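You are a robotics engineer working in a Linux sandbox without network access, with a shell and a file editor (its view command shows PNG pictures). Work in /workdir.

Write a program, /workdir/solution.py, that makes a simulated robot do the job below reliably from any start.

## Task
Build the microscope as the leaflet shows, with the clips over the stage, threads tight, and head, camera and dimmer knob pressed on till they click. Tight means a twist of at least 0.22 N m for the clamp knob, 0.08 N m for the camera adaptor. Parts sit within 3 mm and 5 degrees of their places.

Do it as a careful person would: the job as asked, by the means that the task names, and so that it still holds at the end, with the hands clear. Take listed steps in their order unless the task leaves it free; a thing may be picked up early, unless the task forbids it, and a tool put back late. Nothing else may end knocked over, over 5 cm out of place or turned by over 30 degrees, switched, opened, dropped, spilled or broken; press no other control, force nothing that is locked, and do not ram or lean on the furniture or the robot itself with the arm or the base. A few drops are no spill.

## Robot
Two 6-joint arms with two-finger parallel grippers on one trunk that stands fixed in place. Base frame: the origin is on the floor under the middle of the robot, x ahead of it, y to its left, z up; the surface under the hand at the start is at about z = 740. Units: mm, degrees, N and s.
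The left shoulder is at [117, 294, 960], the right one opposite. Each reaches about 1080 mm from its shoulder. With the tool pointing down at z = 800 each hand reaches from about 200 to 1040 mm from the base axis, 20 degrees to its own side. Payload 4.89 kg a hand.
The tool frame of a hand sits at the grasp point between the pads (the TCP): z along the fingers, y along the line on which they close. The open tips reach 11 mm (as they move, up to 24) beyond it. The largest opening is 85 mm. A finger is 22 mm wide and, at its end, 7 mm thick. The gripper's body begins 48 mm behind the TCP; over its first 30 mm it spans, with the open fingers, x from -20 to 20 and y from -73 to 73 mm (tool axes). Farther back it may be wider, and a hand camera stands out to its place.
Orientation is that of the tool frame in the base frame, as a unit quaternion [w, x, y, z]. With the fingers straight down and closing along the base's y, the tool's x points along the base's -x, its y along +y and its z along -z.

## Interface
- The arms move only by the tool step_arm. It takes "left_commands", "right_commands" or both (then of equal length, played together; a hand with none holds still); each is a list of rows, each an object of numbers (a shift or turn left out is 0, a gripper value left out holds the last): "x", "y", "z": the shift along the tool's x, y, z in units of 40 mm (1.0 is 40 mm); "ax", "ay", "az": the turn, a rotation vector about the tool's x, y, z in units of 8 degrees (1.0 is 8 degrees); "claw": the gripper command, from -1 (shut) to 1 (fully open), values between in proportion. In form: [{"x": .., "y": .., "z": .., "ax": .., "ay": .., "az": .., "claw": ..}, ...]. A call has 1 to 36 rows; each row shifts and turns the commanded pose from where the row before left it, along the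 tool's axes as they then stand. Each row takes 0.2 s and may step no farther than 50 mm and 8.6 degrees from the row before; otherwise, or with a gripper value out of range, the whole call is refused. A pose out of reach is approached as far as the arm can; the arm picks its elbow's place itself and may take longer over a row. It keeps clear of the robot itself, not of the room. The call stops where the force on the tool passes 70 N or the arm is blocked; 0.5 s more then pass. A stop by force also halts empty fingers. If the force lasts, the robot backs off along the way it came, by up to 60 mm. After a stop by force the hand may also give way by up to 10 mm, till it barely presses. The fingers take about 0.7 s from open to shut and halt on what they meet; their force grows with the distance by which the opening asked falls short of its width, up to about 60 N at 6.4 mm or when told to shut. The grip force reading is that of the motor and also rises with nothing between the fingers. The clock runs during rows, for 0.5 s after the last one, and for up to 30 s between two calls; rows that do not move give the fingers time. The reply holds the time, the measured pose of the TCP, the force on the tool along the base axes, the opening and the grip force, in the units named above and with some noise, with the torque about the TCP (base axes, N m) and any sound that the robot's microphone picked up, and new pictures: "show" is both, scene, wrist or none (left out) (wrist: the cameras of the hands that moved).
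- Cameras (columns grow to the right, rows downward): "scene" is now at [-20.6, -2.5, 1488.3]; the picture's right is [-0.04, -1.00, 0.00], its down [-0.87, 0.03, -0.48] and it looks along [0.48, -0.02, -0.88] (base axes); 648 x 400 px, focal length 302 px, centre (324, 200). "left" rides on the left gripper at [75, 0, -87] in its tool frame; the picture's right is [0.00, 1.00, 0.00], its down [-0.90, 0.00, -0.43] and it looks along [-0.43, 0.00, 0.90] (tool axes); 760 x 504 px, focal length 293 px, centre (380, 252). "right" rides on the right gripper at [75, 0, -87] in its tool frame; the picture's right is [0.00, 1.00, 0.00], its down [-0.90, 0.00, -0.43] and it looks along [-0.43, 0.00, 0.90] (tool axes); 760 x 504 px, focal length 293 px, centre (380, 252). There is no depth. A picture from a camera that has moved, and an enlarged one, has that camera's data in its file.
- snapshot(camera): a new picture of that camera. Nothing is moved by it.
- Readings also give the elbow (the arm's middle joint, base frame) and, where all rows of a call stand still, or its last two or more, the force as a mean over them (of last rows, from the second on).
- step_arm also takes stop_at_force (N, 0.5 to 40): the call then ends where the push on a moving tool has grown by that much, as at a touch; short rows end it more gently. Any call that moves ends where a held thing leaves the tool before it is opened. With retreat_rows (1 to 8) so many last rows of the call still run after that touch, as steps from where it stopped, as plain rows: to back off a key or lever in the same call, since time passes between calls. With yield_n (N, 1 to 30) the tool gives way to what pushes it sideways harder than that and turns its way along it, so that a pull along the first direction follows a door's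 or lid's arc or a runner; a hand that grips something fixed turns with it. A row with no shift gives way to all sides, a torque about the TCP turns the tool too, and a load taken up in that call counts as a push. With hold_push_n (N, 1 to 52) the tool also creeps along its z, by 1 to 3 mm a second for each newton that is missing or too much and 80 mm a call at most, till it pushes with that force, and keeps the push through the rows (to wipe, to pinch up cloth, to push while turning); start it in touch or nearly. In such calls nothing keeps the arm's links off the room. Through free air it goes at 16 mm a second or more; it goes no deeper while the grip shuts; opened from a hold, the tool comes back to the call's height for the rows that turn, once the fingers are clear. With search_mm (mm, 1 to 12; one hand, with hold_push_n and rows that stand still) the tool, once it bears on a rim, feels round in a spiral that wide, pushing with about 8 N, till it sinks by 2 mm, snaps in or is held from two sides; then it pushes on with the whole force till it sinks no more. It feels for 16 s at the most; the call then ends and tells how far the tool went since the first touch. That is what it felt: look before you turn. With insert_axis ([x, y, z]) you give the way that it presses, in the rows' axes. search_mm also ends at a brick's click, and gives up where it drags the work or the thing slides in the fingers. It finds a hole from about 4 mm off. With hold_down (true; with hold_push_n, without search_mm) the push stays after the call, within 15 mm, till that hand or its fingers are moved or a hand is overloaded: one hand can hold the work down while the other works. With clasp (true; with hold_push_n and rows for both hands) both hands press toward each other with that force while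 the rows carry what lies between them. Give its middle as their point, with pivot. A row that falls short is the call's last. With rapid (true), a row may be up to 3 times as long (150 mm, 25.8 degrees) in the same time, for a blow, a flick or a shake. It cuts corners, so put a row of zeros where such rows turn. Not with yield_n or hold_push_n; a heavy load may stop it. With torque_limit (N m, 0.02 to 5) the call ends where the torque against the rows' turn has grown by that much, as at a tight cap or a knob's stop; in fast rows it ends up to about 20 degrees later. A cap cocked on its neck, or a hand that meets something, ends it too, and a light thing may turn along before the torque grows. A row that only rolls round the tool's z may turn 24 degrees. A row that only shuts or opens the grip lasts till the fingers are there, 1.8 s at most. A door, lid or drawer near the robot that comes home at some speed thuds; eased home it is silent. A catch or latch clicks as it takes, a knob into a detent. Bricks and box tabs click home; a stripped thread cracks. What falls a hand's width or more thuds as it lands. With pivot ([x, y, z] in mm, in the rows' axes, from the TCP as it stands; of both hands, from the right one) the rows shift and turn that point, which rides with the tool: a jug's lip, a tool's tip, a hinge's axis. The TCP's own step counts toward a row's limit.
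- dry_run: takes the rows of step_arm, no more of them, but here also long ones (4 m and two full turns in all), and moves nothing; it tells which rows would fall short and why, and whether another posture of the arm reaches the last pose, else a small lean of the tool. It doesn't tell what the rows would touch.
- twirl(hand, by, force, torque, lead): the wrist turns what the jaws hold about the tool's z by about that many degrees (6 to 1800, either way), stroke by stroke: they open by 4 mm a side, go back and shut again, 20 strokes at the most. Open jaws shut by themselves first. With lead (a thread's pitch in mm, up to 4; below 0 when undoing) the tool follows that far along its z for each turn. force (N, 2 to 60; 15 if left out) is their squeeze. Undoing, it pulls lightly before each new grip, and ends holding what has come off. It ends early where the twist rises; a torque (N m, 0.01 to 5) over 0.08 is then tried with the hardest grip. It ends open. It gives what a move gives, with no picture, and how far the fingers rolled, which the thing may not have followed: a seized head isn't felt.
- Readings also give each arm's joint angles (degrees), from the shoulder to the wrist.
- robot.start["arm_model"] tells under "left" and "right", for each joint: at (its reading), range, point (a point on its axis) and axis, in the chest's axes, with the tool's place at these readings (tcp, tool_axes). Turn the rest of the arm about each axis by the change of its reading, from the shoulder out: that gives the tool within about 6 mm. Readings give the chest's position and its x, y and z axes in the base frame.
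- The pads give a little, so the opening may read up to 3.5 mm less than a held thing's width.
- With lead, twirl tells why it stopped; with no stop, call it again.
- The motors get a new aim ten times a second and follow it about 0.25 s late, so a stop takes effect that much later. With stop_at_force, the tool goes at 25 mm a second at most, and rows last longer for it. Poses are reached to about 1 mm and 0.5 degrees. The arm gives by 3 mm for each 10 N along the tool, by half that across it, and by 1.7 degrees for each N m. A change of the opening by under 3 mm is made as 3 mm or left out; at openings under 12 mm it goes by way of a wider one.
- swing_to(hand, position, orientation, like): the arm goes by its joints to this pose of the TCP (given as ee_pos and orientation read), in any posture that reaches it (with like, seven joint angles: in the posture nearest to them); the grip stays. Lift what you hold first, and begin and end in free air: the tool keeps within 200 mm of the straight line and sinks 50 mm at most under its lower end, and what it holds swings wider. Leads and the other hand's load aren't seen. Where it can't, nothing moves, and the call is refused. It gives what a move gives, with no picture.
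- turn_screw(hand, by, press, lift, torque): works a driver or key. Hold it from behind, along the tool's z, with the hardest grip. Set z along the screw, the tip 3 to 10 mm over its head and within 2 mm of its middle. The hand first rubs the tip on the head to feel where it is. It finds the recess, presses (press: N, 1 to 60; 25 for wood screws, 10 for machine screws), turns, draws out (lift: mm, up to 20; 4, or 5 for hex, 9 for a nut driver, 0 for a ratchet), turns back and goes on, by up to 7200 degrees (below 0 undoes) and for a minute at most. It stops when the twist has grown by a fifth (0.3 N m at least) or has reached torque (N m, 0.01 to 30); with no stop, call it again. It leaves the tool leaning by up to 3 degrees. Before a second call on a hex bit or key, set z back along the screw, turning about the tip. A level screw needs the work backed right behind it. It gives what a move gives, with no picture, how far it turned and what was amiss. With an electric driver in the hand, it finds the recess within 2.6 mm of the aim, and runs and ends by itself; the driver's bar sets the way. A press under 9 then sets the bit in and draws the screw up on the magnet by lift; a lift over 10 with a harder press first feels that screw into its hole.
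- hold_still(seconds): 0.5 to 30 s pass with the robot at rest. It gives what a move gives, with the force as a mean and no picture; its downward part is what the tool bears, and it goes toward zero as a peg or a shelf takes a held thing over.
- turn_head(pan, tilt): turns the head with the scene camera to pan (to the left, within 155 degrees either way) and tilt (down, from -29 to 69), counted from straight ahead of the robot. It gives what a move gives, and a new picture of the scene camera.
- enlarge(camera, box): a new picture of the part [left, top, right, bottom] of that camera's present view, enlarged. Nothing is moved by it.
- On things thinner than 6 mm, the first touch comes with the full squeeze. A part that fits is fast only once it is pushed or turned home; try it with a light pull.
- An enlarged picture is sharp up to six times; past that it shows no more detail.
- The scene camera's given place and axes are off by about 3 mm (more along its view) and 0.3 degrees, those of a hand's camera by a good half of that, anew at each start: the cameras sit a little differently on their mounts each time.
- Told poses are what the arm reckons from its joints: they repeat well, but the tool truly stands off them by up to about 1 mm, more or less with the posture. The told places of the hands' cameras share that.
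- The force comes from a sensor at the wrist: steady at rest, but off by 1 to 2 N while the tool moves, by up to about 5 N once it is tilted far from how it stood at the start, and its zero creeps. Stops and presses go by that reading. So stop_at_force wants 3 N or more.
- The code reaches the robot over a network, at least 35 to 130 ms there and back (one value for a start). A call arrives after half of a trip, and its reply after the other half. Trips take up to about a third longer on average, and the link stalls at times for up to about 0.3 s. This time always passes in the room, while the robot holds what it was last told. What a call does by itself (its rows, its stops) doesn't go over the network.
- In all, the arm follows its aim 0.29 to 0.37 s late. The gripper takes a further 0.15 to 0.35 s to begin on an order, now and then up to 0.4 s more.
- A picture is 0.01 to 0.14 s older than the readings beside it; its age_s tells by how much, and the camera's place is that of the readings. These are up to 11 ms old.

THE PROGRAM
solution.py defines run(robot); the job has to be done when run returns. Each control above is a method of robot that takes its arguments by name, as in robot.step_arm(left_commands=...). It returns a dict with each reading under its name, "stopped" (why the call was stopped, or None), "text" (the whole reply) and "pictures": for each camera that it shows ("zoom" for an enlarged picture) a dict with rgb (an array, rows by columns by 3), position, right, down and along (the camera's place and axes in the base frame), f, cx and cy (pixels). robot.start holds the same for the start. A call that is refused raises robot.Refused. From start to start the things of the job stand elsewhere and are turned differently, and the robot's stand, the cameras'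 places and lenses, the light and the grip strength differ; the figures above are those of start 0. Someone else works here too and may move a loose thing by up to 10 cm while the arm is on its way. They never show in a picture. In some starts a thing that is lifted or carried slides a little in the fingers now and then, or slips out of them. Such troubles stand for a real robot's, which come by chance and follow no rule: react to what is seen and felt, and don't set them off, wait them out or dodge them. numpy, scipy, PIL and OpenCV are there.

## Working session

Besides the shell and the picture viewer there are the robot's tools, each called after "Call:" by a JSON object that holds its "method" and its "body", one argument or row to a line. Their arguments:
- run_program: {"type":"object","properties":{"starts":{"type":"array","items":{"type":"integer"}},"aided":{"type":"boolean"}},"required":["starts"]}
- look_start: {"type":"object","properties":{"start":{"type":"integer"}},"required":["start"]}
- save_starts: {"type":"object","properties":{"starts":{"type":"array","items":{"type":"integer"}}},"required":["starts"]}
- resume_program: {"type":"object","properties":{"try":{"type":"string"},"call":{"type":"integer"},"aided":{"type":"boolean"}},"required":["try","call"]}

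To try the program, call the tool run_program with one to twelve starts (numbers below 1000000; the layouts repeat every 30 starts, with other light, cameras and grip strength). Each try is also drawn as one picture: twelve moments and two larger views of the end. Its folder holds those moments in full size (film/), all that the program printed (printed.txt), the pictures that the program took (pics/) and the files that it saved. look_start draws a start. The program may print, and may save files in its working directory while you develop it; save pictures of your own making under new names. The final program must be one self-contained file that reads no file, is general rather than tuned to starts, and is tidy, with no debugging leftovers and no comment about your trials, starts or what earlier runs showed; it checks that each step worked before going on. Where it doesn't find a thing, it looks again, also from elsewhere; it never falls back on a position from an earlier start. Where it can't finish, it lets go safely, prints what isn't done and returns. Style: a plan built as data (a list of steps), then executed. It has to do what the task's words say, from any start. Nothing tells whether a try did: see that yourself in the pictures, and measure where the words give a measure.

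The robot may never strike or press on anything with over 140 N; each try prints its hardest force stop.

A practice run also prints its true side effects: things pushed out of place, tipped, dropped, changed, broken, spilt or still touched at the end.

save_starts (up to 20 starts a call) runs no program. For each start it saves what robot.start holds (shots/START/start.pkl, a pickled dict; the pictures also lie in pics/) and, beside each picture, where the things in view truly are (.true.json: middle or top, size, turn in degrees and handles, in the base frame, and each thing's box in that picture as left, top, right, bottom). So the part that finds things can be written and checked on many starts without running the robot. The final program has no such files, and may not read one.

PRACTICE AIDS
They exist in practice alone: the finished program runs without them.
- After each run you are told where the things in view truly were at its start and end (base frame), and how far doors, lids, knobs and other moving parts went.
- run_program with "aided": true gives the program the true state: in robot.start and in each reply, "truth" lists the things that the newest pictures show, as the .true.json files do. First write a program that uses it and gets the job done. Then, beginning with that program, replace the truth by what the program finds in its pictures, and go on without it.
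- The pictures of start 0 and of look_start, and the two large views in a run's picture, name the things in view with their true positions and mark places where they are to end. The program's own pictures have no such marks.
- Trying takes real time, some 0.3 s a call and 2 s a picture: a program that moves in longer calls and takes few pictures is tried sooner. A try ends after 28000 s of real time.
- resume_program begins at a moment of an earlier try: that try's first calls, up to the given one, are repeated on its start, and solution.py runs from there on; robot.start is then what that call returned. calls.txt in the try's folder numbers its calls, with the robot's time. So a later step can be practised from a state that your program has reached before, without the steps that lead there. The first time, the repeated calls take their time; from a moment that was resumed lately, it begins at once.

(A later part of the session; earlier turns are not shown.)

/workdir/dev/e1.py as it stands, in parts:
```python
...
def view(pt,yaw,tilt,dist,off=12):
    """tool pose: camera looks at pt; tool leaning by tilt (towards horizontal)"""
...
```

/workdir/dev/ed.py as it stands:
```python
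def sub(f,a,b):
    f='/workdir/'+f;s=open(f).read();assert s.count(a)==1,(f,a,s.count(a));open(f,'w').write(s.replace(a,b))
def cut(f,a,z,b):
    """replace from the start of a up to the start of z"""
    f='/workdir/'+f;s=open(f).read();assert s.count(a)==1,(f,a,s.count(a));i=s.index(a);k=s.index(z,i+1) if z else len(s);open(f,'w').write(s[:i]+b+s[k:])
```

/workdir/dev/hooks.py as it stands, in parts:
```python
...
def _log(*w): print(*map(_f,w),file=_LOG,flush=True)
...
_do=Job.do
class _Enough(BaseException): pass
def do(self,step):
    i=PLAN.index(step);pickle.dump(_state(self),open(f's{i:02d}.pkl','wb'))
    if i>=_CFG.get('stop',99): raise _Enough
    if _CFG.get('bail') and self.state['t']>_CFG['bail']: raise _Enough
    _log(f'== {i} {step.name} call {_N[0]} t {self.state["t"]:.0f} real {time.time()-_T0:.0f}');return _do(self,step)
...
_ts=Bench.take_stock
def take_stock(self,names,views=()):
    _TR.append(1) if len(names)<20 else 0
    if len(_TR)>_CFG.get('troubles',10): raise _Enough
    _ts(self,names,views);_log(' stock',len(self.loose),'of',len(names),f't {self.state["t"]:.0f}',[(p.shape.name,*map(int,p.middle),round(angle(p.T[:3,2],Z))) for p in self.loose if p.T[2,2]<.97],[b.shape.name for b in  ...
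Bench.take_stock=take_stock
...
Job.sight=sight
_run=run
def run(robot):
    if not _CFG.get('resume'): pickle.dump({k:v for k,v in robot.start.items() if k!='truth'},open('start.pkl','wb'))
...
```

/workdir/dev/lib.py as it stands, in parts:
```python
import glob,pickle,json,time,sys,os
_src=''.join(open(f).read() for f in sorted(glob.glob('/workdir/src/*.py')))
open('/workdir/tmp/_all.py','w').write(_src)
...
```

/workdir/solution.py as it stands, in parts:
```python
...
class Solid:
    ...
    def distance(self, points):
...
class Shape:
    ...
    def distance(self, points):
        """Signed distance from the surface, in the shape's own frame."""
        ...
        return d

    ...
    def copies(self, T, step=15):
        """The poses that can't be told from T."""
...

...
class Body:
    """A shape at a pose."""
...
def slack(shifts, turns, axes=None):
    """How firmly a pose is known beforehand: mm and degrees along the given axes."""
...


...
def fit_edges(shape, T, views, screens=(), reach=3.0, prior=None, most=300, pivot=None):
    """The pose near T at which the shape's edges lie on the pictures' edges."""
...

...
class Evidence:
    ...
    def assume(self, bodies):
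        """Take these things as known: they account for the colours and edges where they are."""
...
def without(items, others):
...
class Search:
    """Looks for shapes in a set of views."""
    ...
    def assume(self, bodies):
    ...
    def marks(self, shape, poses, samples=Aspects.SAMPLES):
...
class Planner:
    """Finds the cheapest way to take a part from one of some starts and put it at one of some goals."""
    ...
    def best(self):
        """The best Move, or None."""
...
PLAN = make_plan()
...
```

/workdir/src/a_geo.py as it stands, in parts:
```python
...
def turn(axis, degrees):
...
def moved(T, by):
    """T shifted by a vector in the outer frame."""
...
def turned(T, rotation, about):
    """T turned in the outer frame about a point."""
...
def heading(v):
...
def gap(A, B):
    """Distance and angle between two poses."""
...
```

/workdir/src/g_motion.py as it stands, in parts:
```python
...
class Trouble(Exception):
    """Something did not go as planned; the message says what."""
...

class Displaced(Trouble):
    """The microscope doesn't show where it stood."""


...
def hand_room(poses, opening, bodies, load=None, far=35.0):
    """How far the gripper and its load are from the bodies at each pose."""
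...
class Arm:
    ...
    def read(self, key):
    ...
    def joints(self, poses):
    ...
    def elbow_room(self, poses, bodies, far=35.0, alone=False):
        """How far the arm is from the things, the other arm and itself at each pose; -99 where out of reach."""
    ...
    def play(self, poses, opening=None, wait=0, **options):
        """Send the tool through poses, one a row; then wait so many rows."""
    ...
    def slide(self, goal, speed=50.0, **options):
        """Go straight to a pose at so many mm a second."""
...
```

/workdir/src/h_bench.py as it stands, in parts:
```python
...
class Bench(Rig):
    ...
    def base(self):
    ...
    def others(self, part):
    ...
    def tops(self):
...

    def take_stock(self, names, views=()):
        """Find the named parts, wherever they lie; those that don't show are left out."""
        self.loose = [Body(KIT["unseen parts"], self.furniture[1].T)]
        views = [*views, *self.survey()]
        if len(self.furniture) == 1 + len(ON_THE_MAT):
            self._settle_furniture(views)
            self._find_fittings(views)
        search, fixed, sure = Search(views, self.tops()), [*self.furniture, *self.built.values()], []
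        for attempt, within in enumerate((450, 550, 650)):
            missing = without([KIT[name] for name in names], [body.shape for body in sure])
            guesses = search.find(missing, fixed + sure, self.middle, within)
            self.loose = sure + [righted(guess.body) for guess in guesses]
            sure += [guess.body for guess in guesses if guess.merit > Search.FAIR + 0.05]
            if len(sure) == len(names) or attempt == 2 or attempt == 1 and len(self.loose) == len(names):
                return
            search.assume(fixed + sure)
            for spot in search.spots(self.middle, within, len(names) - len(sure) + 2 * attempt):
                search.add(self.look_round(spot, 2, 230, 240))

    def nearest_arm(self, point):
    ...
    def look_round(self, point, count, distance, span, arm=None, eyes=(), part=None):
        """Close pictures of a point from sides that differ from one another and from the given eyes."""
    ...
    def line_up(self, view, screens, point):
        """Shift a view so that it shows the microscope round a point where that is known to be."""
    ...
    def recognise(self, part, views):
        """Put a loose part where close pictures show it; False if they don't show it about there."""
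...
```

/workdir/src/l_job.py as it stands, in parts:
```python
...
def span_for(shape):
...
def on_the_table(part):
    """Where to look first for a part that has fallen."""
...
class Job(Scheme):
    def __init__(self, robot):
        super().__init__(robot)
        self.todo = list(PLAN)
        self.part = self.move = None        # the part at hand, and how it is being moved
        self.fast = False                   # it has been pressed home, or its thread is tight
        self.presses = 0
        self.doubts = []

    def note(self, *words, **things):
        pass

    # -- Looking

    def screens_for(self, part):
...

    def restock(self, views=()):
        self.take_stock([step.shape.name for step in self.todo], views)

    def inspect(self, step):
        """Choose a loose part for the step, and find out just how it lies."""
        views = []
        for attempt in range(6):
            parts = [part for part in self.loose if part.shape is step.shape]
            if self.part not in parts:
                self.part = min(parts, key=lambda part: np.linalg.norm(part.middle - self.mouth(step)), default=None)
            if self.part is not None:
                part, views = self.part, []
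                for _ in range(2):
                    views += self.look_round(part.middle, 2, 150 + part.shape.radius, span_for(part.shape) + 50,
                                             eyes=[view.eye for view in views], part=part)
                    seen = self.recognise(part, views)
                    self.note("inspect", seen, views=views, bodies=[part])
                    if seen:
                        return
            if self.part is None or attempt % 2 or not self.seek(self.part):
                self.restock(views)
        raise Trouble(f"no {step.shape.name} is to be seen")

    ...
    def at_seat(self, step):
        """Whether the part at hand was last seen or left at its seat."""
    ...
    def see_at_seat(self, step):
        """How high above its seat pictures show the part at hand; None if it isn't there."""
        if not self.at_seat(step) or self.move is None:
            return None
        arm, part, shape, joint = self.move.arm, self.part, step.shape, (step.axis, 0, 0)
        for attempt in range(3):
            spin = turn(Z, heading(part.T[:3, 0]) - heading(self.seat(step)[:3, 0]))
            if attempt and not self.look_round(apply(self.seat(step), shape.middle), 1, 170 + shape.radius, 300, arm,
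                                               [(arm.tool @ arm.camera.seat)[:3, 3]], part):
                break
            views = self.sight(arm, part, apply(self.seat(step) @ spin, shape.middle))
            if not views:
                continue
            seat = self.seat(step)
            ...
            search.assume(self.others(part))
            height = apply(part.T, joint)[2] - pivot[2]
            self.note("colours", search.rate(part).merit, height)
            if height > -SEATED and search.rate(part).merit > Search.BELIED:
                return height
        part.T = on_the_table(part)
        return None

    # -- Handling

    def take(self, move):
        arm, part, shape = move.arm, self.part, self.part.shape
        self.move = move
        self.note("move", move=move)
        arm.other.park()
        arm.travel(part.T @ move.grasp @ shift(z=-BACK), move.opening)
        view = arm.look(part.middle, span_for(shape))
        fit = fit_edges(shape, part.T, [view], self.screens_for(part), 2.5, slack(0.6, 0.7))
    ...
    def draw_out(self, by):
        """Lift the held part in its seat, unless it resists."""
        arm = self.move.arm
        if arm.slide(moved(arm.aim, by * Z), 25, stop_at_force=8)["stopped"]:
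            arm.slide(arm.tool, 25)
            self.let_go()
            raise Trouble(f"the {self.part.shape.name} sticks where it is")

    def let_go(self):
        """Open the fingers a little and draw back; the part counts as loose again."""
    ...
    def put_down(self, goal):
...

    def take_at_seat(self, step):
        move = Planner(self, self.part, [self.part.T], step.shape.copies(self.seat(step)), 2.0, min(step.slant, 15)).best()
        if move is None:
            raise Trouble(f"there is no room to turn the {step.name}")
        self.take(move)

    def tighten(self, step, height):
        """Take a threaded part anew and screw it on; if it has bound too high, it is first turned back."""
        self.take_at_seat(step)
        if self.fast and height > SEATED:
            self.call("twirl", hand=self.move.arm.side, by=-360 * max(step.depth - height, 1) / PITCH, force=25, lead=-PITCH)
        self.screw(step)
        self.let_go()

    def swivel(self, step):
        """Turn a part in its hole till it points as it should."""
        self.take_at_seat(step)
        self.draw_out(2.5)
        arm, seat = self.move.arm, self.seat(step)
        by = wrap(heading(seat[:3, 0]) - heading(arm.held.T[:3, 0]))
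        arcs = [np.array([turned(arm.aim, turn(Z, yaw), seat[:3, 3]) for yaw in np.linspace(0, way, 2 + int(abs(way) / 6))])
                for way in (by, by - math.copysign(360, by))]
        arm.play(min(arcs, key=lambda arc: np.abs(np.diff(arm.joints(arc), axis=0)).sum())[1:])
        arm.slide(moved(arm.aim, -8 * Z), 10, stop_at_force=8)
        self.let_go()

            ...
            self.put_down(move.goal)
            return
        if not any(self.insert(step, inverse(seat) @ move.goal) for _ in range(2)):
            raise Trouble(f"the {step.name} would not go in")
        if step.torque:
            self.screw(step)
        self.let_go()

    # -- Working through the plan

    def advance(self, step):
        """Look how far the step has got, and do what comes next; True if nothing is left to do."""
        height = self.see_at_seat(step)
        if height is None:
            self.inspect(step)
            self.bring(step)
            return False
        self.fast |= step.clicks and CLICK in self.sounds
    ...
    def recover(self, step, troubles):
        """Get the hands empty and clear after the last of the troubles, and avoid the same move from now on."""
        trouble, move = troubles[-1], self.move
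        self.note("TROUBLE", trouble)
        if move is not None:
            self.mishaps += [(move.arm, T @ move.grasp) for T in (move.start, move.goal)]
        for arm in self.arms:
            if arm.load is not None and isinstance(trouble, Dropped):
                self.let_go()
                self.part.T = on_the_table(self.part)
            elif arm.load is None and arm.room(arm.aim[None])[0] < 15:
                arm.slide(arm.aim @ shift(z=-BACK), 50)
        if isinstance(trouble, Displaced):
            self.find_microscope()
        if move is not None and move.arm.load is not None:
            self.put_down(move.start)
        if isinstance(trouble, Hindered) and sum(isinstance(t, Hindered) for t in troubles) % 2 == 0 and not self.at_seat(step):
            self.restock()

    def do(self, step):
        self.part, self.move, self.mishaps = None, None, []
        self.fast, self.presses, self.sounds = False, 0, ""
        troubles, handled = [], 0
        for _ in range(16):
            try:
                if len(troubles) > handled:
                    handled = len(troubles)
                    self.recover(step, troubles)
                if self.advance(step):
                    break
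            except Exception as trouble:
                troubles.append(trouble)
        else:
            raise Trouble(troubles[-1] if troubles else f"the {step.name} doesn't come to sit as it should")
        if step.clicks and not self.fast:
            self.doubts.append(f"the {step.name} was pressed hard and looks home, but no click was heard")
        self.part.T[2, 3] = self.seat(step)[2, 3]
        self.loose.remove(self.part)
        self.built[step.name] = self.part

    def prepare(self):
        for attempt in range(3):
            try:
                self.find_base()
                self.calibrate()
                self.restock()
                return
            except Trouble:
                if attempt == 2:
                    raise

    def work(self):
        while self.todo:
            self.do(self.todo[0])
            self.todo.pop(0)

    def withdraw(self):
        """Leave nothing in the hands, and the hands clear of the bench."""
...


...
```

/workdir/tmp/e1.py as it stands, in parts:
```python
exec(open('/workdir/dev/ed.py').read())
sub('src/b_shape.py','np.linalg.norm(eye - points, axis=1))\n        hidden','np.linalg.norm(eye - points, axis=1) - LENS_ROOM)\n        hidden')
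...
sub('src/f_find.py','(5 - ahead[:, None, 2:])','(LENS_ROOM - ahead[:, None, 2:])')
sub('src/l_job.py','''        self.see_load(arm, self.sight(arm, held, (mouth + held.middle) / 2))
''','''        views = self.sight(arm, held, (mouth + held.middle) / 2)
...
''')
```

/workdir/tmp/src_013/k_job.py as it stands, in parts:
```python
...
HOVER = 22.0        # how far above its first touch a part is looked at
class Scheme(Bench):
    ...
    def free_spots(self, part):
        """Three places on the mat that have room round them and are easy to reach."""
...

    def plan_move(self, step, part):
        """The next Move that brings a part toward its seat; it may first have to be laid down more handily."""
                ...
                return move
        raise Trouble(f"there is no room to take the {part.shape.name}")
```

```bash
cd /workdir; export OMP_NUM_THREADS=1; cp -r src tmp/src_016b; cat > /tmp/e.py <<'E'
exec(open('/workdir/dev/ed.py').read())
sub('src/g_motion.py','''class Displaced(Trouble):''','''class Cramped(Trouble):
    """The fingers have no room round a part."""


class Displaced(Trouble):''')
sub('src/k_job.py','''raise Trouble(f"there is no room to take the''','''raise Cramped(f"there is no room to take the''')
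sub('src/k_job.py','''    def plan_move(self, step, part):''','''    def plan_clearing(self, part):
        """The nearest loose neighbour of a part that can be put aside, and the Move that does it; or None."""
        gaps = {other: float(other.distance(part.skin).min()) for other in without(self.loose, [part])}
        for other in sorted(gaps, key=gaps.get):
            if gaps[other] < 40:
                stations = self.stations(other, other.T, self.free_spots(other), 1.0)
                move = Planner(self, other, [other.T], stations, HOVER).best()
                if move is not None:
                    return other, move
        return None

    def plan_move(self, step, part):''')
f='src/h_bench.py'
sub(f,'''    def take_stock(self, names, views=()):
        """Find the named parts, wherever they lie; those that don't show are left out."""''','''    def take_stock(self, names, views=(), spurned=()):
        """Find the named parts, wherever they lie but where the spurned are; those that don't show are left out."""''')
sub(f,'''[*self.furniture, *self.built.values()], []
''','''[*self.furniture, *self.built.values(), *spurned], []
''')
f='src/l_job.py'
sub(f,'''    def restock(self, views=()):
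        self.take_stock([step.shape.name for step in self.todo], views)
''','''    def restock(self, views=(), spurned=()):
        self.take_stock([step.shape.name for step in self.todo], views, spurned)

    def examine(self, part, views):
        """Add close pictures of a loose part to the views till they show just how it lies; False if they don't."""
        for _ in range(2):
            views += self.look_round(part.middle, 2, 150 + part.shape.radius, span_for(part.shape) + 50,
                                     eyes=[view.eye for view in views], part=part)
            seen = self.recognise(part, views)
            self.note("inspect", seen, views=views, bodies=[part])
            if seen:
                return True
        return False
''')
cut(f,'''            if self.part is not None:
                part, views = self.part, []''','''            if self.part is None or attempt % 2''','''            views = []
            if self.part is not None and self.examine(self.part, views):
                return
''')
sub(f,'''        views = []
        for attempt in range(6):
            parts =''','''        for attempt in range(6):
            parts =''')
sub(f,'''        if not self.at_seat(step) or self.move is None:
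            return None
        arm, part, shape, joint = self.move.arm, self.part, step.shape, (step.axis, 0, 0)
''','''        if not self.at_seat(step):
            return None
        part, shape, joint = self.part, step.shape, (step.axis, 0, 0)
        arm = self.nearest_arm(part.middle) if self.move is None else self.move.arm
''')
sub(f,'''    # -- Handling
''','''    def see_swivelled(self, step):
        """Look which way a built-in part that swivels points now; True if it has been turned."""
        part, seat = self.built[step.name], self.seat(step)
        views = [self.line_up(view, [part], part.middle) for view in self.look_round(part.middle, 2, 200, 170, part=part)]
        if not views:
            return False
        search, spins = Search(views, self.tops()), np.array([seat @ turn(Z, yaw) for yaw in range(0, 360, 3)])
        search.assume(self.others(part))
        kept, found = (fit_edges(part.shape, T, views, self.screens_for(part), 3.0, slack(0.5, (0.3, 0.3, 5.0)), pivot=seat[:3, 3])
                       for T in (part.T, spins[np.argmax(search.marks(part.shape, spins)[0])]))
        fit = found if found.support > 1.1 * kept.support else kept
        self.note("review", kept.support, found.support, gap(fit.T, seat)[1], views=views, bodies=[Body(part.shape, fit.T)])
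        if fit.support < 0.3 or gap(fit.T, seat)[1] < 4:
            return False
        part.T = seat @ turn(Z, heading(fit.T[:3, 0]) - heading(seat[:3, 0]))
        return True

    # -- Handling
''')
cut(f,'''    def take_at_seat(self, step):''','''    def tighten''','''    def take_at_seat(self, step):
        for slant in sorted({min(step.slant, 15), step.slant}):
            move = Planner(self, self.part, [self.part.T], step.shape.copies(self.seat(step)), 2.0, slant).best()
            if move is not None:
                return self.take(move)
        raise Trouble(f"there is no room to turn the {step.name}")

''')
sub(f,'''        arm.play(min(arcs, key=lambda arc: np.abs(np.diff(arm.joints(arc), axis=0)).sum())[1:])
''','''        costs = [np.abs(np.diff(arm.joints(arc), axis=0)).sum()
                 + 1e3 * (np.minimum(hand_room(arc, arm.opening, self.bodies), arm.elbow_room(arc, self.bodies)) < 0).sum()
                 for arc in arcs]
        arm.play(arcs[np.argmin(costs)][1:])
''')
sub(f,'''    # -- Working through the plan
''','''    def make_room(self):
        """Put a neighbour of the part at hand aside; False if there is none that can be moved."""
        plan = self.plan_clearing(self.part)
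        if plan is not None and self.examine(plan[0], []):
            plan = self.plan_clearing(self.part)
            if plan is not None:
                self.part, move = plan
                self.take(move)
                move.arm.slide(moved(move.arm.aim, 30 * Z), 40)
                self.put_down(move.goal)
                return True
        return False

    # -- Working through the plan
''')
sub(f,'''                self.let_go()
                self.part.T = on_the_table(self.part)
''','''                self.let_go()
                self.part.T = on_the_table(self.part)
                self.falls.append(self.part.middle)
''')
cut(f,'''        if isinstance(trouble, Hindered) and sum(''','''        troubles, handled = [], 0''','''        again = sum(type(earlier) is type(trouble) for earlier in troubles) % 2 == 0
        if again and isinstance(trouble, Hindered) and not self.at_seat(step):
            self.restock()
        if again and isinstance(trouble, Cramped) and not self.make_room():
            self.restock(spurned=[self.part])

    def do(self, step, part=None):
        self.part, self.move, self.mishaps = part, None, []
        self.fast, self.presses, self.sounds = False, 0, ""
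''')
sub(f,'''        self.doubts = []
''','''        self.falls = []                     # where parts have fallen
        self.doubts = []
''')
cut(f,'''    def work(self):''','''    def withdraw''','''    def review(self):
        """Turn back what a falling part has knocked round."""
        falls, self.falls = self.falls, []
        for step in PLAN:
            part = self.built.get(step.name)
            if step.swivels and part and any(np.linalg.norm((fall - part.middle)[:2]) < 150 for fall in falls):
                try:
                    if self.see_swivelled(step):
                        self.loose.append(self.built.pop(step.name))
                        self.do(step, part)
                except Trouble as trouble:
                    self.doubts.append(f"the {step.name} may have been knocked round, and {trouble}")

    def work(self):
        while self.todo:
            self.do(self.todo[0])
            self.todo.pop(0)
            self.review()

''')
sub('dev/hooks.py','''def do(self,step):''','''def do(self,step,part=None):
    if part is not None: _log('== redo',step.name);return _do(self,step,part)''')
sub('dev/hooks.py','''def take_stock(self,names,views=()):''','''def take_stock(self,names,views=(),spurned=()):''')
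sub('dev/hooks.py','''_ts(self,names,views);''','''_ts(self,names,views,spurned);''')
sub('dev/hooks.py','''_run=run
''','''_review=Job.review;_W=dict(_CFG.get('twist',{}))
def review(self):
    w=_W.get(str(_K))
    if w and len(PLAN)-len(self.todo)==w[0]:
        _W.clear();step=PLAN[w[1]];true=step.seat;part=self.built.pop(step.name);self.loose.append(part);_log('TWIST')
        step.seat=true@turn(Z,w[2]);self.part=part;self.move=None
        try: self.swivel(step)
        except Trouble as e: _log('twist failed',e)
        step.seat=true;self.loose.remove(part);self.built[step.name]=part;part.T=self.seat(step);self.falls.append(self.base.middle)
    _review(self)
Job.review=review
_plan=Scheme.plan_move;_C=dict(_CFG.get('cramp',{}));_CN=[0]
def plan_move(self,step,part):
    if _C.get(str(_K))==PLAN.index(step) and _CN[0]<2: _CN[0]+=1;raise Cramped('test')
    return _plan(self,step,part)
Scheme.plan_move=plan_move
_run=run
''')
E
python /tmp/e.py; cat > dev/build.py <<'E'
import glob,sys,re
s=''.join(open(f).read() for f in sorted(glob.glob('/workdir/src/*.py')))
if len(sys.argv)==1:
    s=s.replace('''    def note(self, *words, **things):
        pass

''','')
    s=re.sub(r'^ *(self|job)\.note\(.*\n','',s,flags=re.M)
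    s=s.replace('''            seen = self.recognise(part, views)
            if seen:
''','''            if self.recognise(part, views):
''')
    assert 'note' not in s
for f in sys.argv[1:]: s+='\n\n'+open(f).read()
open('/workdir/solution.py','w').write(s);compile(s,'solution.py','exec');print(s.count('\n'),'lines')
E
python dev/build.py; python -m pyflakes solution.py; awk 'length>120' solution.py | wc -l; python dev/build.py dev/hooks.py; cat src/a_geo.py | head -40
```

```text
2785 lines
15
2924 lines
import itertools
import math
from contextlib import suppress
from dataclasses import dataclass, field
from functools import cache, cached_property

import cv2
import numpy as np
from scipy import ndimage
from scipy.spatial import ConvexHull, cKDTree
from scipy.spatial.transform import Rotation

# ---------------------------------------------------------------------------
# Geometry: poses are 4 x 4 matrices, lengths mm, angles degrees
# ---------------------------------------------------------------------------

X, Y, Z = np.eye(3)


def unit(v):
    v = np.asarray(v, float)
    return v / np.maximum(np.linalg.norm(v, axis=-1, keepdims=True), 1e-12)


def pose(rotation=None, position=(0, 0, 0)):
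    T = np.eye(4)
    if rotation is not None:
        T[:3, :3] = rotation
    T[:3, 3] = position
    return T


def shift(x=0.0, y=0.0, z=0.0):
    return pose(None, (x, y, z))


def turn(axis, degrees):
    return pose(Rotation.from_rotvec(unit(axis) * math.radians(degrees)).as_matrix())
python3.13: No module named pyflakes
```

```bash
cd /workdir; export OMP_NUM_THREADS=1; cat > /tmp/e.py <<'E'
exec(open('/workdir/dev/ed.py').read())
sub('src/l_job.py','''                except Trouble as trouble:
                    self.doubts''','''                except Trouble as trouble:
                    self.withdraw()
                    self.doubts''')
sub('src/l_job.py','''            except Trouble:
                if attempt == 2:''','''            except Trouble as trouble:
                self.note("prepare", trouble)
                if attempt == 2:''')
sub('dev/build.py','''    assert 'note' not in s''','''    s=s.replace("""            except Trouble as trouble:
                if attempt""","""            except Trouble:
                if attempt""")
    assert 'note' not in s''')
E
python /tmp/e.py; echo '{"bail":3600,"troubles":16,"twist":{"14":[5,2,25],"15":[12,3,-15]},"cramp":{"16":0,"17":2}}' > tmp/cfg.json; python dev/build.py dev/hooks.py
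```

```text
2926 lines
```

Call:
{"method": "run_program", "body": {
  "starts": [7,10,14,15,16,17],
  "aided": true
}}

```text
start 7: the program ran to its end; ended at 2934 s after 1237 calls; force stops 0; side effects: none; picture: runs/017_start7/film.png
truly, at the start (base frame, mm): stage plate middle [380.0, 110.0, 756.0], turned -90.0 degrees; stage clip middle [421.0, 243.0, 756.0], turned -21.0 degrees; stage clip middle [437.0, 204.0, 756.0], turned 6.0 degrees; long spacer middle [462.0, 143.0, 770.0], turned -95.0 degrees; short spacer middle [314.0, 132.0, 756.0], turned -173.0 degrees; ring light middle [566.0, 180.0, 764.0], turned -90.0 degrees; focus arm middle [551.0, 266.0, 768.0], turned 78.0 degrees; column washer middle [610.0, 100.0, 754.0], turned -90.0 degrees; zoom body middle [445.0, -171.0, 787.0], turned -90.0 degrees; eye tube middle [546.0, -302.0, 769.0], turned -82.0 degrees; eyepiece middle [420.0, -245.0, 770.0], turned -90.0 degrees; eye cup middle [360.0, -210.0, 759.0], turned -90.0 degrees; eye tube middle [520.0, -208.0, 769.0], turned 143.0 degrees; eyepiece middle [390.0, -385.0, 753.0], turned 13.0 degrees; eye cup middle [360.0, -280.0, 759.0], turned -90.0 degrees; dimmer knob middle [340.0, -132.0, 757.0], turned 117.0 degrees
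truly, at the end (base frame, mm): stage plate middle [495.0, -25.0, 774.0], turned -102.0 degrees; stage clip middle [512.0, -60.0, 776.0], turned 27.0 degrees; stage clip middle [513.0, 10.0, 776.0], turned 152.0 degrees; long spacer middle [590.0, -25.0, 792.0], turned -90.0 degrees; short spacer middle [590.0, -25.0, 848.0], turned 180.0 degrees; ring light middle [536.0, -25.0, 826.0], turned -90.0 degrees; focus arm middle [538.0, -25.0, 874.0], turned -90.0 degrees; column washer middle [590.0, -25.0, 896.0], turned -86.0 degrees; zoom body middle [495.0, -30.0, 871.0], turned -89.0 degrees; eye tube middle [546.0, -302.0, 769.0], turned -82.0 degrees; eyepiece middle [420.0, -245.0, 770.0], turned -90.0 degrees; eye cup middle [360.0, -210.0, 759.0], turned -90.0 degrees; eye tube middle [520.0, -208.0, 769.0], turned 143.0 degrees; eyepiece middle [390.0, -385.0, 753.0], turned 13.0 degrees; eye cup middle [360.0, -280.0, 759.0], turned -90.0 degrees; dimmer knob middle [440.0, -75.0, 780.0], turned 114.0 degrees

start 10: the program ran to its end; ended at 1990 s after 852 calls; force stops 0; side effects: none; picture: runs/017_start10/film.png
truly, at the start (base frame, mm): stage plate middle [262.0, 171.0, 756.0], turned 161.0 degrees; stage clip middle [549.0, 355.0, 756.0], turned -74.0 degrees; stage clip middle [310.0, 282.0, 756.0], turned 3.0 degrees; long spacer middle [360.0, 200.0, 770.0], turned -90.0 degrees; short spacer middle [435.0, 200.0, 758.0], turned -90.0 degrees; ring light middle [407.0, 275.0, 764.0], turned -77.0 degrees; focus arm middle [434.0, 388.0, 768.0], turned -115.0 degrees; column washer middle [520.0, 210.0, 754.0], turned 16.0 degrees; zoom body middle [341.0, -56.0, 787.0], turned -50.0 degrees; eye tube middle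 [442.0, -68.0, 769.0], turned 15.0 degrees; eyepiece middle [259.0, 17.0, 768.0], turned -134.0 degrees; eye cup middle [284.0, -136.0, 759.0], turned 106.0 degrees; eye tube middle [408.0, -272.0, 754.0], turned 172.0 degrees; eyepiece middle [591.0, -84.0, 768.0], turned -55.0 degrees; eye cup middle [232.0, -195.0, 759.0], turned -132.0 degrees; dimmer knob middle [200.0, -117.0, 750.0], turned -96.0 degrees
truly, at the end (base frame, mm): stage plate middle [395.0, 75.0, 774.0], turned 163.0 degrees; stage clip middle [412.0, 40.0, 776.0], turned 27.0 degrees; stage clip middle [413.0, 110.0, 776.0], turned 153.0 degrees; long spacer middle [490.0, 75.0, 792.0], turned -90.0 degrees; short spacer middle [490.0, 75.0, 848.0], turned -90.0 degrees; ring light middle [436.0, 75.0, 826.0], turned -90.0 degrees; focus arm middle [438.0, 75.0, 874.0], turned -90.0 degrees; column washer middle [491.0, 75.0, 896.0], turned 18.0 degrees; zoom body middle [277.0, -73.0, 775.0], turned -69.0 degrees; eye tube middle [442.0, -68.0, 769.0], turned 15.0 degrees; eyepiece middle [259.0, 17.0, 768.0], turned -134.0 degrees; eye cup middle [510.0, 226.0, 759.0], turned 106.0 degrees; eye tube middle [408.0, -272.0, 754.0], turned 172.0 degrees; eyepiece middle [591.0, -84.0, 768.0], turned -55.0 degrees; eye cup middle [232.0, -195.0, 759.0], turned -132.0 degrees; dimmer knob middle [340.0, 25.0, 780.0], turned -10.0 degrees

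start 14: the program ran to its end; ended at 1709 s after 724 calls; force stops 0; side effects: none; picture: runs/017_start14/film.png
truly, at the start (base frame, mm): stage plate middle [444.0, 172.0, 756.0], turned -117.0 degrees; stage clip middle [384.0, 272.0, 756.0], turned -79.0 degrees; stage clip middle [454.0, 242.0, 756.0], turned -75.0 degrees; long spacer middle [372.0, 23.0, 770.0], turned 19.0 degrees; short spacer middle [525.0, 149.0, 758.0], turned -162.0 degrees; ring light middle [642.0, 342.0, 764.0], turned -167.0 degrees; focus arm middle [504.0, 326.0, 768.0], turned -65.0 degrees; column washer middle [625.0, 154.0, 754.0], turned 154.0 degrees; zoom body middle [495.0, -120.0, 787.0], turned -90.0 degrees; eye tube middle [416.0, -90.0, 769.0], turned 143.0 degrees; eyepiece middle [718.0, -256.0, 768.0], turned -167.0 degrees; eye cup middle [558.0, -288.0, 759.0], turned 160.0 degrees; eye tube middle [410.0, -323.0, 754.0], turned 17.0 degrees; eyepiece middle [498.0, -284.0, 768.0], turned -111.0 degrees; eye cup middle [363.0, -217.0, 756.0], turned 154.0 degrees; dimmer knob middle [563.0, -127.0, 757.0], turned 59.0 degrees
truly, at the end (base frame, mm): stage plate middle [545.0, 25.0, 774.0], turned -104.0 degrees; stage clip middle [563.0, -10.0, 776.0], turned 26.0 degrees; stage clip middle [563.0, 60.0, 776.0], turned 154.0 degrees; long spacer middle [640.0, 25.0, 792.0], turned 0.0 degrees; short spacer middle [640.0, 25.0, 848.0], turned 180.0 degrees; ring light middle [586.0, 25.0, 826.0], turned -90.0 degrees; focus arm middle [588.0, 25.0, 874.0], turned -90.0 degrees; column washer middle [640.0, 25.0, 896.0], turned 152.0 degrees; zoom body middle [545.0, 19.0, 871.0], turned -90.0 degrees; eye tube middle [529.0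, 59.0, 941.0], turned 137.0 degrees; eyepiece middle [529.0, -9.0, 963.0], turned -164.0 degrees; eye cup middle [529.0, -9.0, 982.0], turned -160.0 degrees; eye tube middle [529.0, -9.0, 941.0], turned 84.0 degrees; eyepiece middle [529.0, 59.0, 963.0], turned -112.0 degrees; eye cup middle [529.0, 59.0, 982.0], turned 132.0 degrees; dimmer knob middle [490.0, -25.0, 780.0], turned 58.0 degrees
The microscope is built.

start 15: the program ran to its end; ended at 1984 s after 834 calls; force stops 0; side effects: none; picture: runs/017_start15/film.png
truly, at the start (base frame, mm): stage plate middle [386.0, 336.0, 756.0], turned -19.0 degrees; stage clip middle [474.0, 252.0, 756.0], turned -2.0 degrees; stage clip middle [389.0, 168.0, 756.0], turned 92.0 degrees; long spacer middle [331.0, 62.0, 770.0], turned 17.0 degrees; short spacer middle [377.0, 8.0, 758.0], turned -13.0 degrees; ring light middle [566.0, 230.0, 764.0], turned -90.0 degrees; focus arm middle [541.0, 337.0, 768.0], turned 123.0 degrees; column washer middle [626.0, 162.0, 754.0], turned 10.0 degrees; zoom body middle [493.0, -125.0, 787.0], turned -138.0 degrees; eye tube middle [534.0, -201.0, 769.0], turned 140.0 degrees; eyepiece middle [324.0, -56.0, 768.0], turned -36.0 degrees; eye cup middle [465.0, -299.0, 755.0], turned -83.0 degrees; eye tube middle [618.0, -251.0, 769.0], turned 9.0 degrees; eyepiece middle [675.0, -273.0, 768.0], turned -35.0 degrees; eye cup middle [321.0, -293.0, 755.0], turned 152.0 degrees; dimmer knob middle [542.0, -277.0, 757.0], turned 120.0 degrees
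truly, at the end (base frame, mm): stage plate middle [495.0, 25.0, 774.0], turned -18.0 degrees; stage clip middle [513.0, -10.0, 776.0], turned 28.0 degrees; stage clip middle [513.0, 60.0, 776.0], turned 154.0 degrees; long spacer middle [590.0, 25.0, 792.0], turned 0.0 degrees; short spacer middle [590.0, 25.0, 848.0], turned 0.0 degrees; ring light middle [537.0, 25.0, 826.0], turned -90.0 degrees; focus arm middle [538.0, 25.0, 874.0], turned -90.0 degrees; column washer middle [591.0, 25.0, 896.0], turned 12.0 degrees; zoom body middle [495.0, 19.0, 871.0], turned -90.0 degrees; eye tube middle [479.0, 59.0, 941.0], turned 138.0 degrees; eyepiece middle [479.0, 59.0, 963.0], turned -28.0 degrees; eye cup middle [480.0, 59.0, 982.0], turned -76.0 degrees; eye tube middle [480.0, -10.0, 941.0], turned 9.0 degrees; eyepiece middle [479.0, -9.0, 963.0], turned -29.0 degrees; eye cup middle [479.0, -9.0, 983.0], turned 146.0 degrees; dimmer knob middle [440.0, -25.0, 780.0], turned 120.0 degrees
The microscope is built.

start 16: the program ran to its end; ended at 1837 s after 764 calls; force stops 0; side effects: none; picture: runs/017_start16/film.png
truly, at the start (base frame, mm): stage plate middle [331.0, 134.0, 756.0], turned -30.0 degrees; stage clip middle [356.0, 223.0, 756.0], turned -117.0 degrees; stage clip middle [240.0, 321.0, 746.0], turned -70.0 degrees; long spacer middle [527.0, 109.0, 770.0], turned 56.0 degrees; short spacer middle [446.0, 89.0, 758.0], turned 100.0 degrees; ring light middle [466.0, 180.0, 764.0], turned -90.0 degrees; focus arm middle [467.0, 253.0, 768.0], turned -90.0 degrees; column washer middle [273.0, -4.0, 754.0], turned 45.0 degrees; zoom body middle [345.0, -171.0, 787.0], turned -90.0 degrees; eye tube middle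 [436.0, -214.0, 769.0], turned 145.0 degrees; eyepiece middle [523.0, -322.0, 768.0], turned -2.0 degrees; eye cup middle [223.0, -264.0, 759.0], turned -165.0 degrees; eye tube middle [433.0, -155.0, 769.0], turned 45.0 degrees; eyepiece middle [211.0, -33.0, 758.0], turned 95.0 degrees; eye cup middle [246.0, -332.0, 759.0], turned 24.0 degrees; dimmer knob middle [209.0, 8.0, 752.0], turned -104.0 degrees
truly, at the end (base frame, mm): stage plate middle [395.0, -25.0, 774.0], turned -25.0 degrees; stage clip middle [412.0, 11.0, 776.0], turned 151.0 degrees; stage clip middle [413.0, -60.0, 776.0], turned 26.0 degrees; long spacer middle [490.0, -25.0, 792.0], turned 90.0 degrees; short spacer middle [490.0, -25.0, 848.0], turned 90.0 degrees; ring light middle [436.0, -25.0, 826.0], turned -90.0 degrees; focus arm middle [438.0, -25.0, 874.0], turned -90.0 degrees; column washer middle [491.0, -25.0, 896.0], turned 25.0 degrees; zoom body middle [395.0, -30.0, 871.0], turned -89.0 degrees; eye tube middle [379.0, -59.0, 941.0], turned 149.0 degrees; eyepiece middle [379.0, 9.0, 963.0], turned -9.0 degrees; eye cup middle [379.0, 9.0, 982.0], turned -171.0 degrees; eye tube middle [379.0, 9.0, 941.0], turned 39.0 degrees; eyepiece middle [379.0, -58.0, 963.0], turned 103.0 degrees; eye cup middle [379.0, -58.0, 982.0], turned 39.0 degrees; dimmer knob middle [340.0, -75.0, 780.0], turned -120.0 degrees
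The microscope is built.

start 17: the program ran to its end; ended at 1822 s after 765 calls; force stops 0; side effects: none; picture: runs/017_start17/film.png
truly, at the start (base frame, mm): stage plate middle [380.0, 160.0, 756.0], turned -90.0 degrees; stage clip middle [373.0, 395.0, 746.0], turned -89.0 degrees; stage clip middle [326.0, 179.0, 753.0], turned -29.0 degrees; long spacer middle [460.0, -86.0, 770.0], turned 108.0 degrees; short spacer middle [499.0, 160.0, 758.0], turned -15.0 degrees; ring light middle [566.0, 230.0, 764.0], turned -90.0 degrees; focus arm middle [567.0, 303.0, 768.0], turned -90.0 degrees; column washer middle [446.0, 322.0, 754.0], turned 123.0 degrees; zoom body middle [700.0, -190.0, 787.0], turned -61.0 degrees; eye tube middle [331.0, 39.0, 769.0], turned 74.0 degrees; eyepiece middle [452.0, -163.0, 768.0], turned 123.0 degrees; eye cup middle [311.0, -150.0, 756.0], turned -78.0 degrees; eye tube middle [700.0, -270.0, 769.0], turned 26.0 degrees; eyepiece middle [516.0, -148.0, 768.0], turned -24.0 degrees; eye cup middle [314.0, -90.0, 757.0], turned -79.0 degrees; dimmer knob middle [585.0, 152.0, 757.0], turned -92.0 degrees
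truly, at the end (base frame, mm): stage plate middle [495.0, 25.0, 774.0], turned -88.0 degrees; stage clip middle [514.0, -10.0, 776.0], turned 24.0 degrees; stage clip middle [513.0, 61.0, 776.0], turned 155.0 degrees; long spacer middle [590.0, 25.0, 792.0], turned 90.0 degrees; short spacer middle [590.0, 25.0, 848.0], turned -1.0 degrees; ring light middle [536.0, 25.0, 826.0], turned -90.0 degrees; focus arm middle [538.0, 25.0, 874.0], turned -90.0 degrees; column washer middle [590.0, 25.0, 896.0], turned 144.0 degrees; zoom body middle [495.0, 19.0, 871.0], turned -89.0 degrees; eye tube middle [479.0, 58.0, 941.0], turned 72.0 degrees; eyepiece middle [480.0, -10.0, 963.0], turned 129.0 degrees; eye cup middle [480.0, -10.0, 982.0], turned -69.0 degrees; eye tube middle [480.0, -9.0, 941.0], turned 32.0 degrees; eyepiece middle [479.0, 58.0, 963.0], turned -25.0 degrees; eye cup middle [479.0, 59.0, 982.0], turned -120.0 degrees; dimmer knob middle [440.0, -25.0, 780.0], turned -99.0 degrees
The microscope is built.
```

```bash
cd /workdir; cat dev/sum.sh; bash dev/sum.sh 017 | cut -c1-260
```

```text
#!/bin/bash
# dev/sum.sh NNN
for d in $(ls -d /workdir/runs/$1_start* | sort -t t -k3 -n); do echo "=== $(basename $d) $(grep '^== ' $d/log.txt | tail -n1) | $(tail -n1 $d/log.txt) | $(cat $d/printed.txt | tr '\n' ' ' | cut -c1-200)"; awk '/^== /{s=$2} /TROUBLE|stock|JOLT|microscope|Error|heard: (thud|crack)|thud/{print "  [" s "]" $0}' $d/log.txt | cut -c1-${W:-150}; done
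=== 017_start7 == 13 camera call 485 t 1282 real 2356 | end real 4295 cpu 612 584 MB | 
  [] stock 20 of 20 t 118 [('camera adaptor', 646, -290, 763, 90), ('short spacer', 313, 131, 756, 23), ('eyepiece', 388, -384, 752, 89), ('stage clip
  [13]   # 498 step_arm | heard: thud, thud / stopped in row 7 (right hand): the held thing left the tool; the commanded pose is now the measured one
  [13] 1311s TROUBLE the camera slipped out of the right hand
  [13] stock 6 of 7 t 1467 [('eyepiece', 388, -384, 752, 91)] ['scrap tray', 'tube rack', 'head rack', 'clip rack', 'eyepiece rack']
  [13] stock 6 of 7 t 1589 [('eyepiece', 388, -385, 752, 91)] ['scrap tray', 'tube rack', 'head rack', 'clip rack', 'eyepiece rack']
  [13] stock 6 of 7 t 1701 [('eyepiece', 388, -385, 752, 90)] ['scrap tray', 'tube rack', 'head rack', 'clip rack', 'eyepiece rack']
  [13] stock 6 of 7 t 1822 [('eyepiece', 388, -384, 752, 92)] ['scrap tray', 'tube rack', 'head rack', 'clip rack', 'eyepiece rack']
  [13] stock 6 of 7 t 1943 [('eyepiece', 388, -384, 752, 90)] ['scrap tray', 'tube rack', 'head rack', 'clip rack', 'eyepiece rack']
  [13] stock 6 of 7 t 2063 [('eyepiece', 388, -384, 752, 91)] ['scrap tray', 'tube rack', 'head rack', 'clip rack', 'eyepiece rack']
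  [13] 2063s TROUBLE no camera is to be seen
  [13] stock 6 of 7 t 2185 [('eyepiece', 388, -384, 752, 91)] ['scrap tray', 'tube rack', 'head rack', 'clip rack', 'eyepiece rack']
  [13] stock 6 of 7 t 2304 [('eyepiece', 388, -385, 752, 90)] ['scrap tray', 'tube rack', 'head rack', 'clip rack', 'eyepiece rack']
  [13] stock 6 of 7 t 2421 [('eyepiece', 388, -384, 752, 90)] ['scrap tray', 'tube rack', 'head rack', 'clip rack', 'eyepiece rack']
  [13] stock 6 of 7 t 2548 [('eyepiece', 388, -384, 752, 91)] ['scrap tray', 'tube rack', 'head rack', 'clip rack', 'eyepiece rack']
  [13] stock 6 of 7 t 2674 [('eyepiece', 388, -385, 752, 90)] ['scrap tray', 'tube rack', 'head rack', 'clip rack', 'eyepiece rack']
  [13] stock 6 of 7 t 2804 [('eyepiece', 388, -384, 752, 92)] ['scrap tray', 'tube rack', 'head rack', 'clip rack', 'eyepiece rack']
  [13] 2804s TROUBLE no camera is to be seen
  [13] stock 6 of 7 t 2934 [('eyepiece', 388, -385, 752, 90)] ['scrap tray', 'tube rack', 'head rack', 'clip rack', 'eyepiece rack']
=== 017_start10 == 10 zoom body call 557 t 1381 real 2115 | end real 2823 cpu 447 546 MB | 
  [] stock 20 of 20 t 151 [('camera adaptor', 590, -189, 762, 92), ('eye tube', 409, -272, 753, 79), ('stage clip', 309, 282, 756, 89), ('stage clip',
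  [0] 161s TROUBLE there is no room to take the dimmer knob
  [0] 197s TROUBLE there is no room to take the dimmer knob
  [0] stock 20 of 20 t 350 [('zoom body', 278, -72, 774, 75), ('camera adaptor', 589, -188, 763, 89), ('eye tube', 409, -272, 753, 79), ('stage clip',
  [3] 795s TROUBLE the stage clip is no longer where it was
  [10] 1392s TROUBLE there is no room to take the zoom body
  [10] 1399s TROUBLE there is no room to take the zoom body
  [10] 1457s TROUBLE there is no room to take the zoom body
  [10] 1464s TROUBLE there is no room to take the zoom body
  [10] stock 9 of 10 t 1584 [('eye tube', 409, -272, 753, 80), ('camera adaptor', 589, -188, 762, 90)] ['scrap tray', 'head rack', 'tube rack', 'eyepi
  [10] stock 10 of 10 t 1643 [('zoom body', 278, -72, 774, 76), ('camera adaptor', 589, -188, 763, 90), ('eye tube', 409, -272, 753, 80)] ['scrap tray
  [10] 1658s TROUBLE there is no room to take the zoom body
  [10] 1665s TROUBLE there is no room to take the zoom body
  [10] stock 9 of 10 t 1786 [('eye tube', 409, -272, 752, 80), ('camera adaptor', 589, -188, 762, 89)] ['scrap tray', 'head rack', 'tube rack', 'eyepi
  [10] stock 10 of 10 t 1846 [('zoom body', 278, -72, 774, 76), ('camera adaptor', 589, -188, 762, 88), ('eye tube', 409, -272, 753, 80)] ['scrap tray
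  [10] 1863s TROUBLE there is no room to take the zoom body
  [10] 1870s TROUBLE there is no room to take the zoom body
  [10] stock 9 of 10 t 1990 [('camera adaptor', 590, -188, 761, 87), ('eye tube', 409, -272, 753, 79)] ['scrap tray', 'head rack', 'tube rack', 'eyepi
=== 017_start14 == 19 right eye cup call 694 t 1634 real 2651 | end real 2842 cpu 185 517 MB | The microscope is built. 
  [] stock 20 of 20 t 115 [('focus arm', 504, 325, 758, 171), ('eye cup', 361, -217, 756, 31), ('camera adaptor', 751, -356, 753, 90), ('eye tube', 40
  [18] 1564s TROUBLE the eye cup slipped out of the left hand
=== 017_start15 == 19 right eye cup call 802 t 1913 real 3117 | end real 3217 cpu 306 530 MB | The microscope is built. 
  [] stock 20 of 20 t 113 [('eye cup', 467, -298, 754, 27), ('eye cup', 322, -292, 754, 21), ('camera adaptor', 712, -162, 763, 90), ('stage clip', 47
  [2] 286s TROUBLE the fingers met something on their way to the stage clip
  [2] 331s TROUBLE the fingers met something on their way to the stage clip
  [2] stock 18 of 18 t 394 [('eye cup', 466, -298, 754, 26), ('eye cup', 322, -291, 754, 22), ('camera adaptor', 711, -162, 763, 90), ('stage clip', 4
=== 017_start16 == 19 right eye cup call 732 t 1762 real 2873 | end real 2973 cpu 217 526 MB | The microscope is built. 
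  [] stock 20 of 20 t 153 [('camera', 313, -354, 762, 24), ('clamp knob', 214, 211, 756, 34), ('camera adaptor', 588, -180, 763, 89), ('dimmer knob', 
  [0] 161s TROUBLE test
  [0] 167s TROUBLE test
=== 017_start17 == 19 right eye cup call 735 t 1748 real 2906 | end real 3021 cpu 240 531 MB | The microscope is built. 
  [] stock 20 of 20 t 118 [('camera adaptor', 362, -252, 763, 90), ('eye cup', 312, -150, 754, 27), ('eye cup', 315, -89, 755, 35), ('stage clip', 326
  [2] 270s TROUBLE test
  [2] 275s TROUBLE test
  [2] stock 18 of 18 t 374 [('focus arm', 569, 304, 758, 171), ('camera adaptor', 362, -253, 763, 89), ('eye cup', 314, -89, 755, 34), ('eye cup', 312
  [2] stock 18 of 18 t 500 [('camera adaptor', 362, -252, 763, 90), ('eye cup', 312, -150, 754, 26), ('eye cup', 314, -89, 755, 35), ('stage clip', 37
```

```bash
cd /workdir; grep -n -A14 '^== 13' runs/017_start7/log.txt | cut -c1-330; sed -n 484,505p runs/017_start7/calls.txt; cat dev/tx.sh; bash dev/tx.sh 017_start7 right 494 500
```

```text
247:== 13 camera call 485 t 1282 real 2356
248- 1297s inspect True [321.5 -60.6 767.8] 0.30 [62]
249- 1297s move right w 36 open 50.00 cost 3.02 slants [0. 0.] tip [ 0.  0. 17.] cam 13 to [515. -24. 961.] 0
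250- 1301s hover 0.61 [ 0.23  0.11 -0.1 ] 0.34 [63]
251- 1307s grip 35.60 36 52.4 [-0.5 -1.3  0.6]
252-   # 498 step_arm | heard: thud, thud / stopped in row 7 (right hand): the held thing left the tool; the commanded pose is now the measured one
253- 1311s TROUBLE the camera slipped out of the right hand
254- 1321s inspect False [321.2 -60.5 760. ] 0.20 [64]
255- 1333s inspect False [321.2 -60.5 760. ] 0.20 [65]
256- stock 6 of 7 t 1467 [('eyepiece', 388, -384, 752, 91)] ['scrap tray', 'tube rack', 'head rack', 'clip rack', 'eyepiece rack']
257- stock 6 of 7 t 1589 [('eyepiece', 388, -385, 752, 91)] ['scrap tray', 'tube rack', 'head rack', 'clip rack', 'eyepiece rack']
258- stock 6 of 7 t 1701 [('eyepiece', 388, -385, 752, 90)] ['scrap tray', 'tube rack', 'head rack', 'clip rack', 'eyepiece rack']
259- stock 6 of 7 t 1822 [('eyepiece', 388, -384, 752, 92)] ['scrap tray', 'tube rack', 'head rack', 'clip rack', 'eyepiece rack']
260- stock 6 of 7 t 1943 [('eyepiece', 388, -384, 752, 90)] ['scrap tray', 'tube rack', 'head rack', 'clip rack', 'eyepiece rack']
261- stock 6 of 7 t 2063 [('eyepiece', 388, -384, 752, 91)] ['scrap tray', 'tube rack', 'head rack', 'clip rack', 'eyepiece rack']
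484 1282.3 s enlarge
485 1282.9 s enlarge
486 1288.7 s step_arm
487 1289.6 s step_arm
488 1293.5 s step_arm
489 1293.6 s enlarge
490 1296.9 s step_arm
491 1297.0 s enlarge
492 1301.3 s step_arm
493 1301.4 s enlarge
494 1302.6 s step_arm
495 1304.6 s step_arm
496 1307.0 s step_arm
497 1308.5 s step_arm
498 1310.6 s step_arm
499 1312.4 s step_arm
500 1314.0 s step_arm
501 1318.0 s step_arm
502 1318.1 s enlarge
503 1321.3 s step_arm
504 1321.5 s enlarge
505 1327.5 s step_arm
#!/bin/bash
# dev/tx.sh RUN side from to
awk -v a=$3 -v b=$4 '/^#[0-9]+ /{n=substr($1,2)+0} n>=a&&n<=b' runs/$1/texts.txt | grep -v "^chest\|^head pan\|_elbow\|joints allow\|^$([ $2 = left ] && echo right || echo left)_\|joint angles" | cut -c1-420 | tr '\n' ' ' | sed -E "s/ #/\n#/g; s/$2_//g"; echo
#494 step_arm {} t: 1302.6 ee_pos: [321.5, -61.4, 818.0] orientation: [0.003, 0.986, 0.169, 0.002] force: [-0.6, -1.7, 0.5] moment: [0.21, -0.06, -0.01] opening: 50.4 gripper_force: 0.0
#495 step_arm {'stop_at_force': 8} t: 1304.6 ee_pos: [322.3, -60.7, 789.3] orientation: [-0.002, 0.985, 0.174, -0.002] force: [-0.3, -1.1, 0.5] moment: [0.1, -0.01, 0.0] opening: 50.4 gripper_force: 0.0
#496 step_arm {} t: 1307.0 ee_pos: [322.3, -60.7, 789.3] orientation: [-0.002, 0.985, 0.174, -0.003] force: [-0.5, -1.3, 0.6] mean force: [-0.52, -1.37, 0.54] moment: [0.16, -0.08, 0.0] opening: 35.6 gripper_force: 52.4
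#497 step_arm {} t: 1308.5 ee_pos: [322.0, -60.8, 819.5] orientation: [-0.002, 0.985, 0.174, -0.003] force: [-0.3, -1.7, 0.0] moment: [0.2, -0.01, -0.02] opening: 35.6 gripper_force: 52.0
#498 step_arm {} t: 1310.6 ee_pos: [321.6, -60.4, 1020.3] orientation: [-0.002, 0.985, 0.174, -0.001] force: [0.2, -1.9, 0.9] moment: [0.23, 0.05, -0.03] opening: 27.9 gripper_force: 0.1 heard: thud, thud stopped in row 7 (right hand): the held thing left the tool; the commanded pose is now the measured one
#499 step_arm {} t: 1312.4 ee_pos: [321.7, -60.3, 1020.4] orientation: [-0.002, 0.985, 0.174, -0.001] force: [0.5, -1.9, 0.7] mean force: [0.46, -1.9, 0.7] moment: [0.23, 0.09, -0.03] opening: 42.0 gripper_force: 0.2
#500 step_arm {} t: 1314.0 ee_pos: [321.4, -60.4, 1065.3] orientation: [-0.002, 0.985, 0.174, -0.001] force: [-0.1, -1.8, 0.1] moment: [0.21, 0.01, -0.03] opening: 42.0 gripper_force: 0.1 
```

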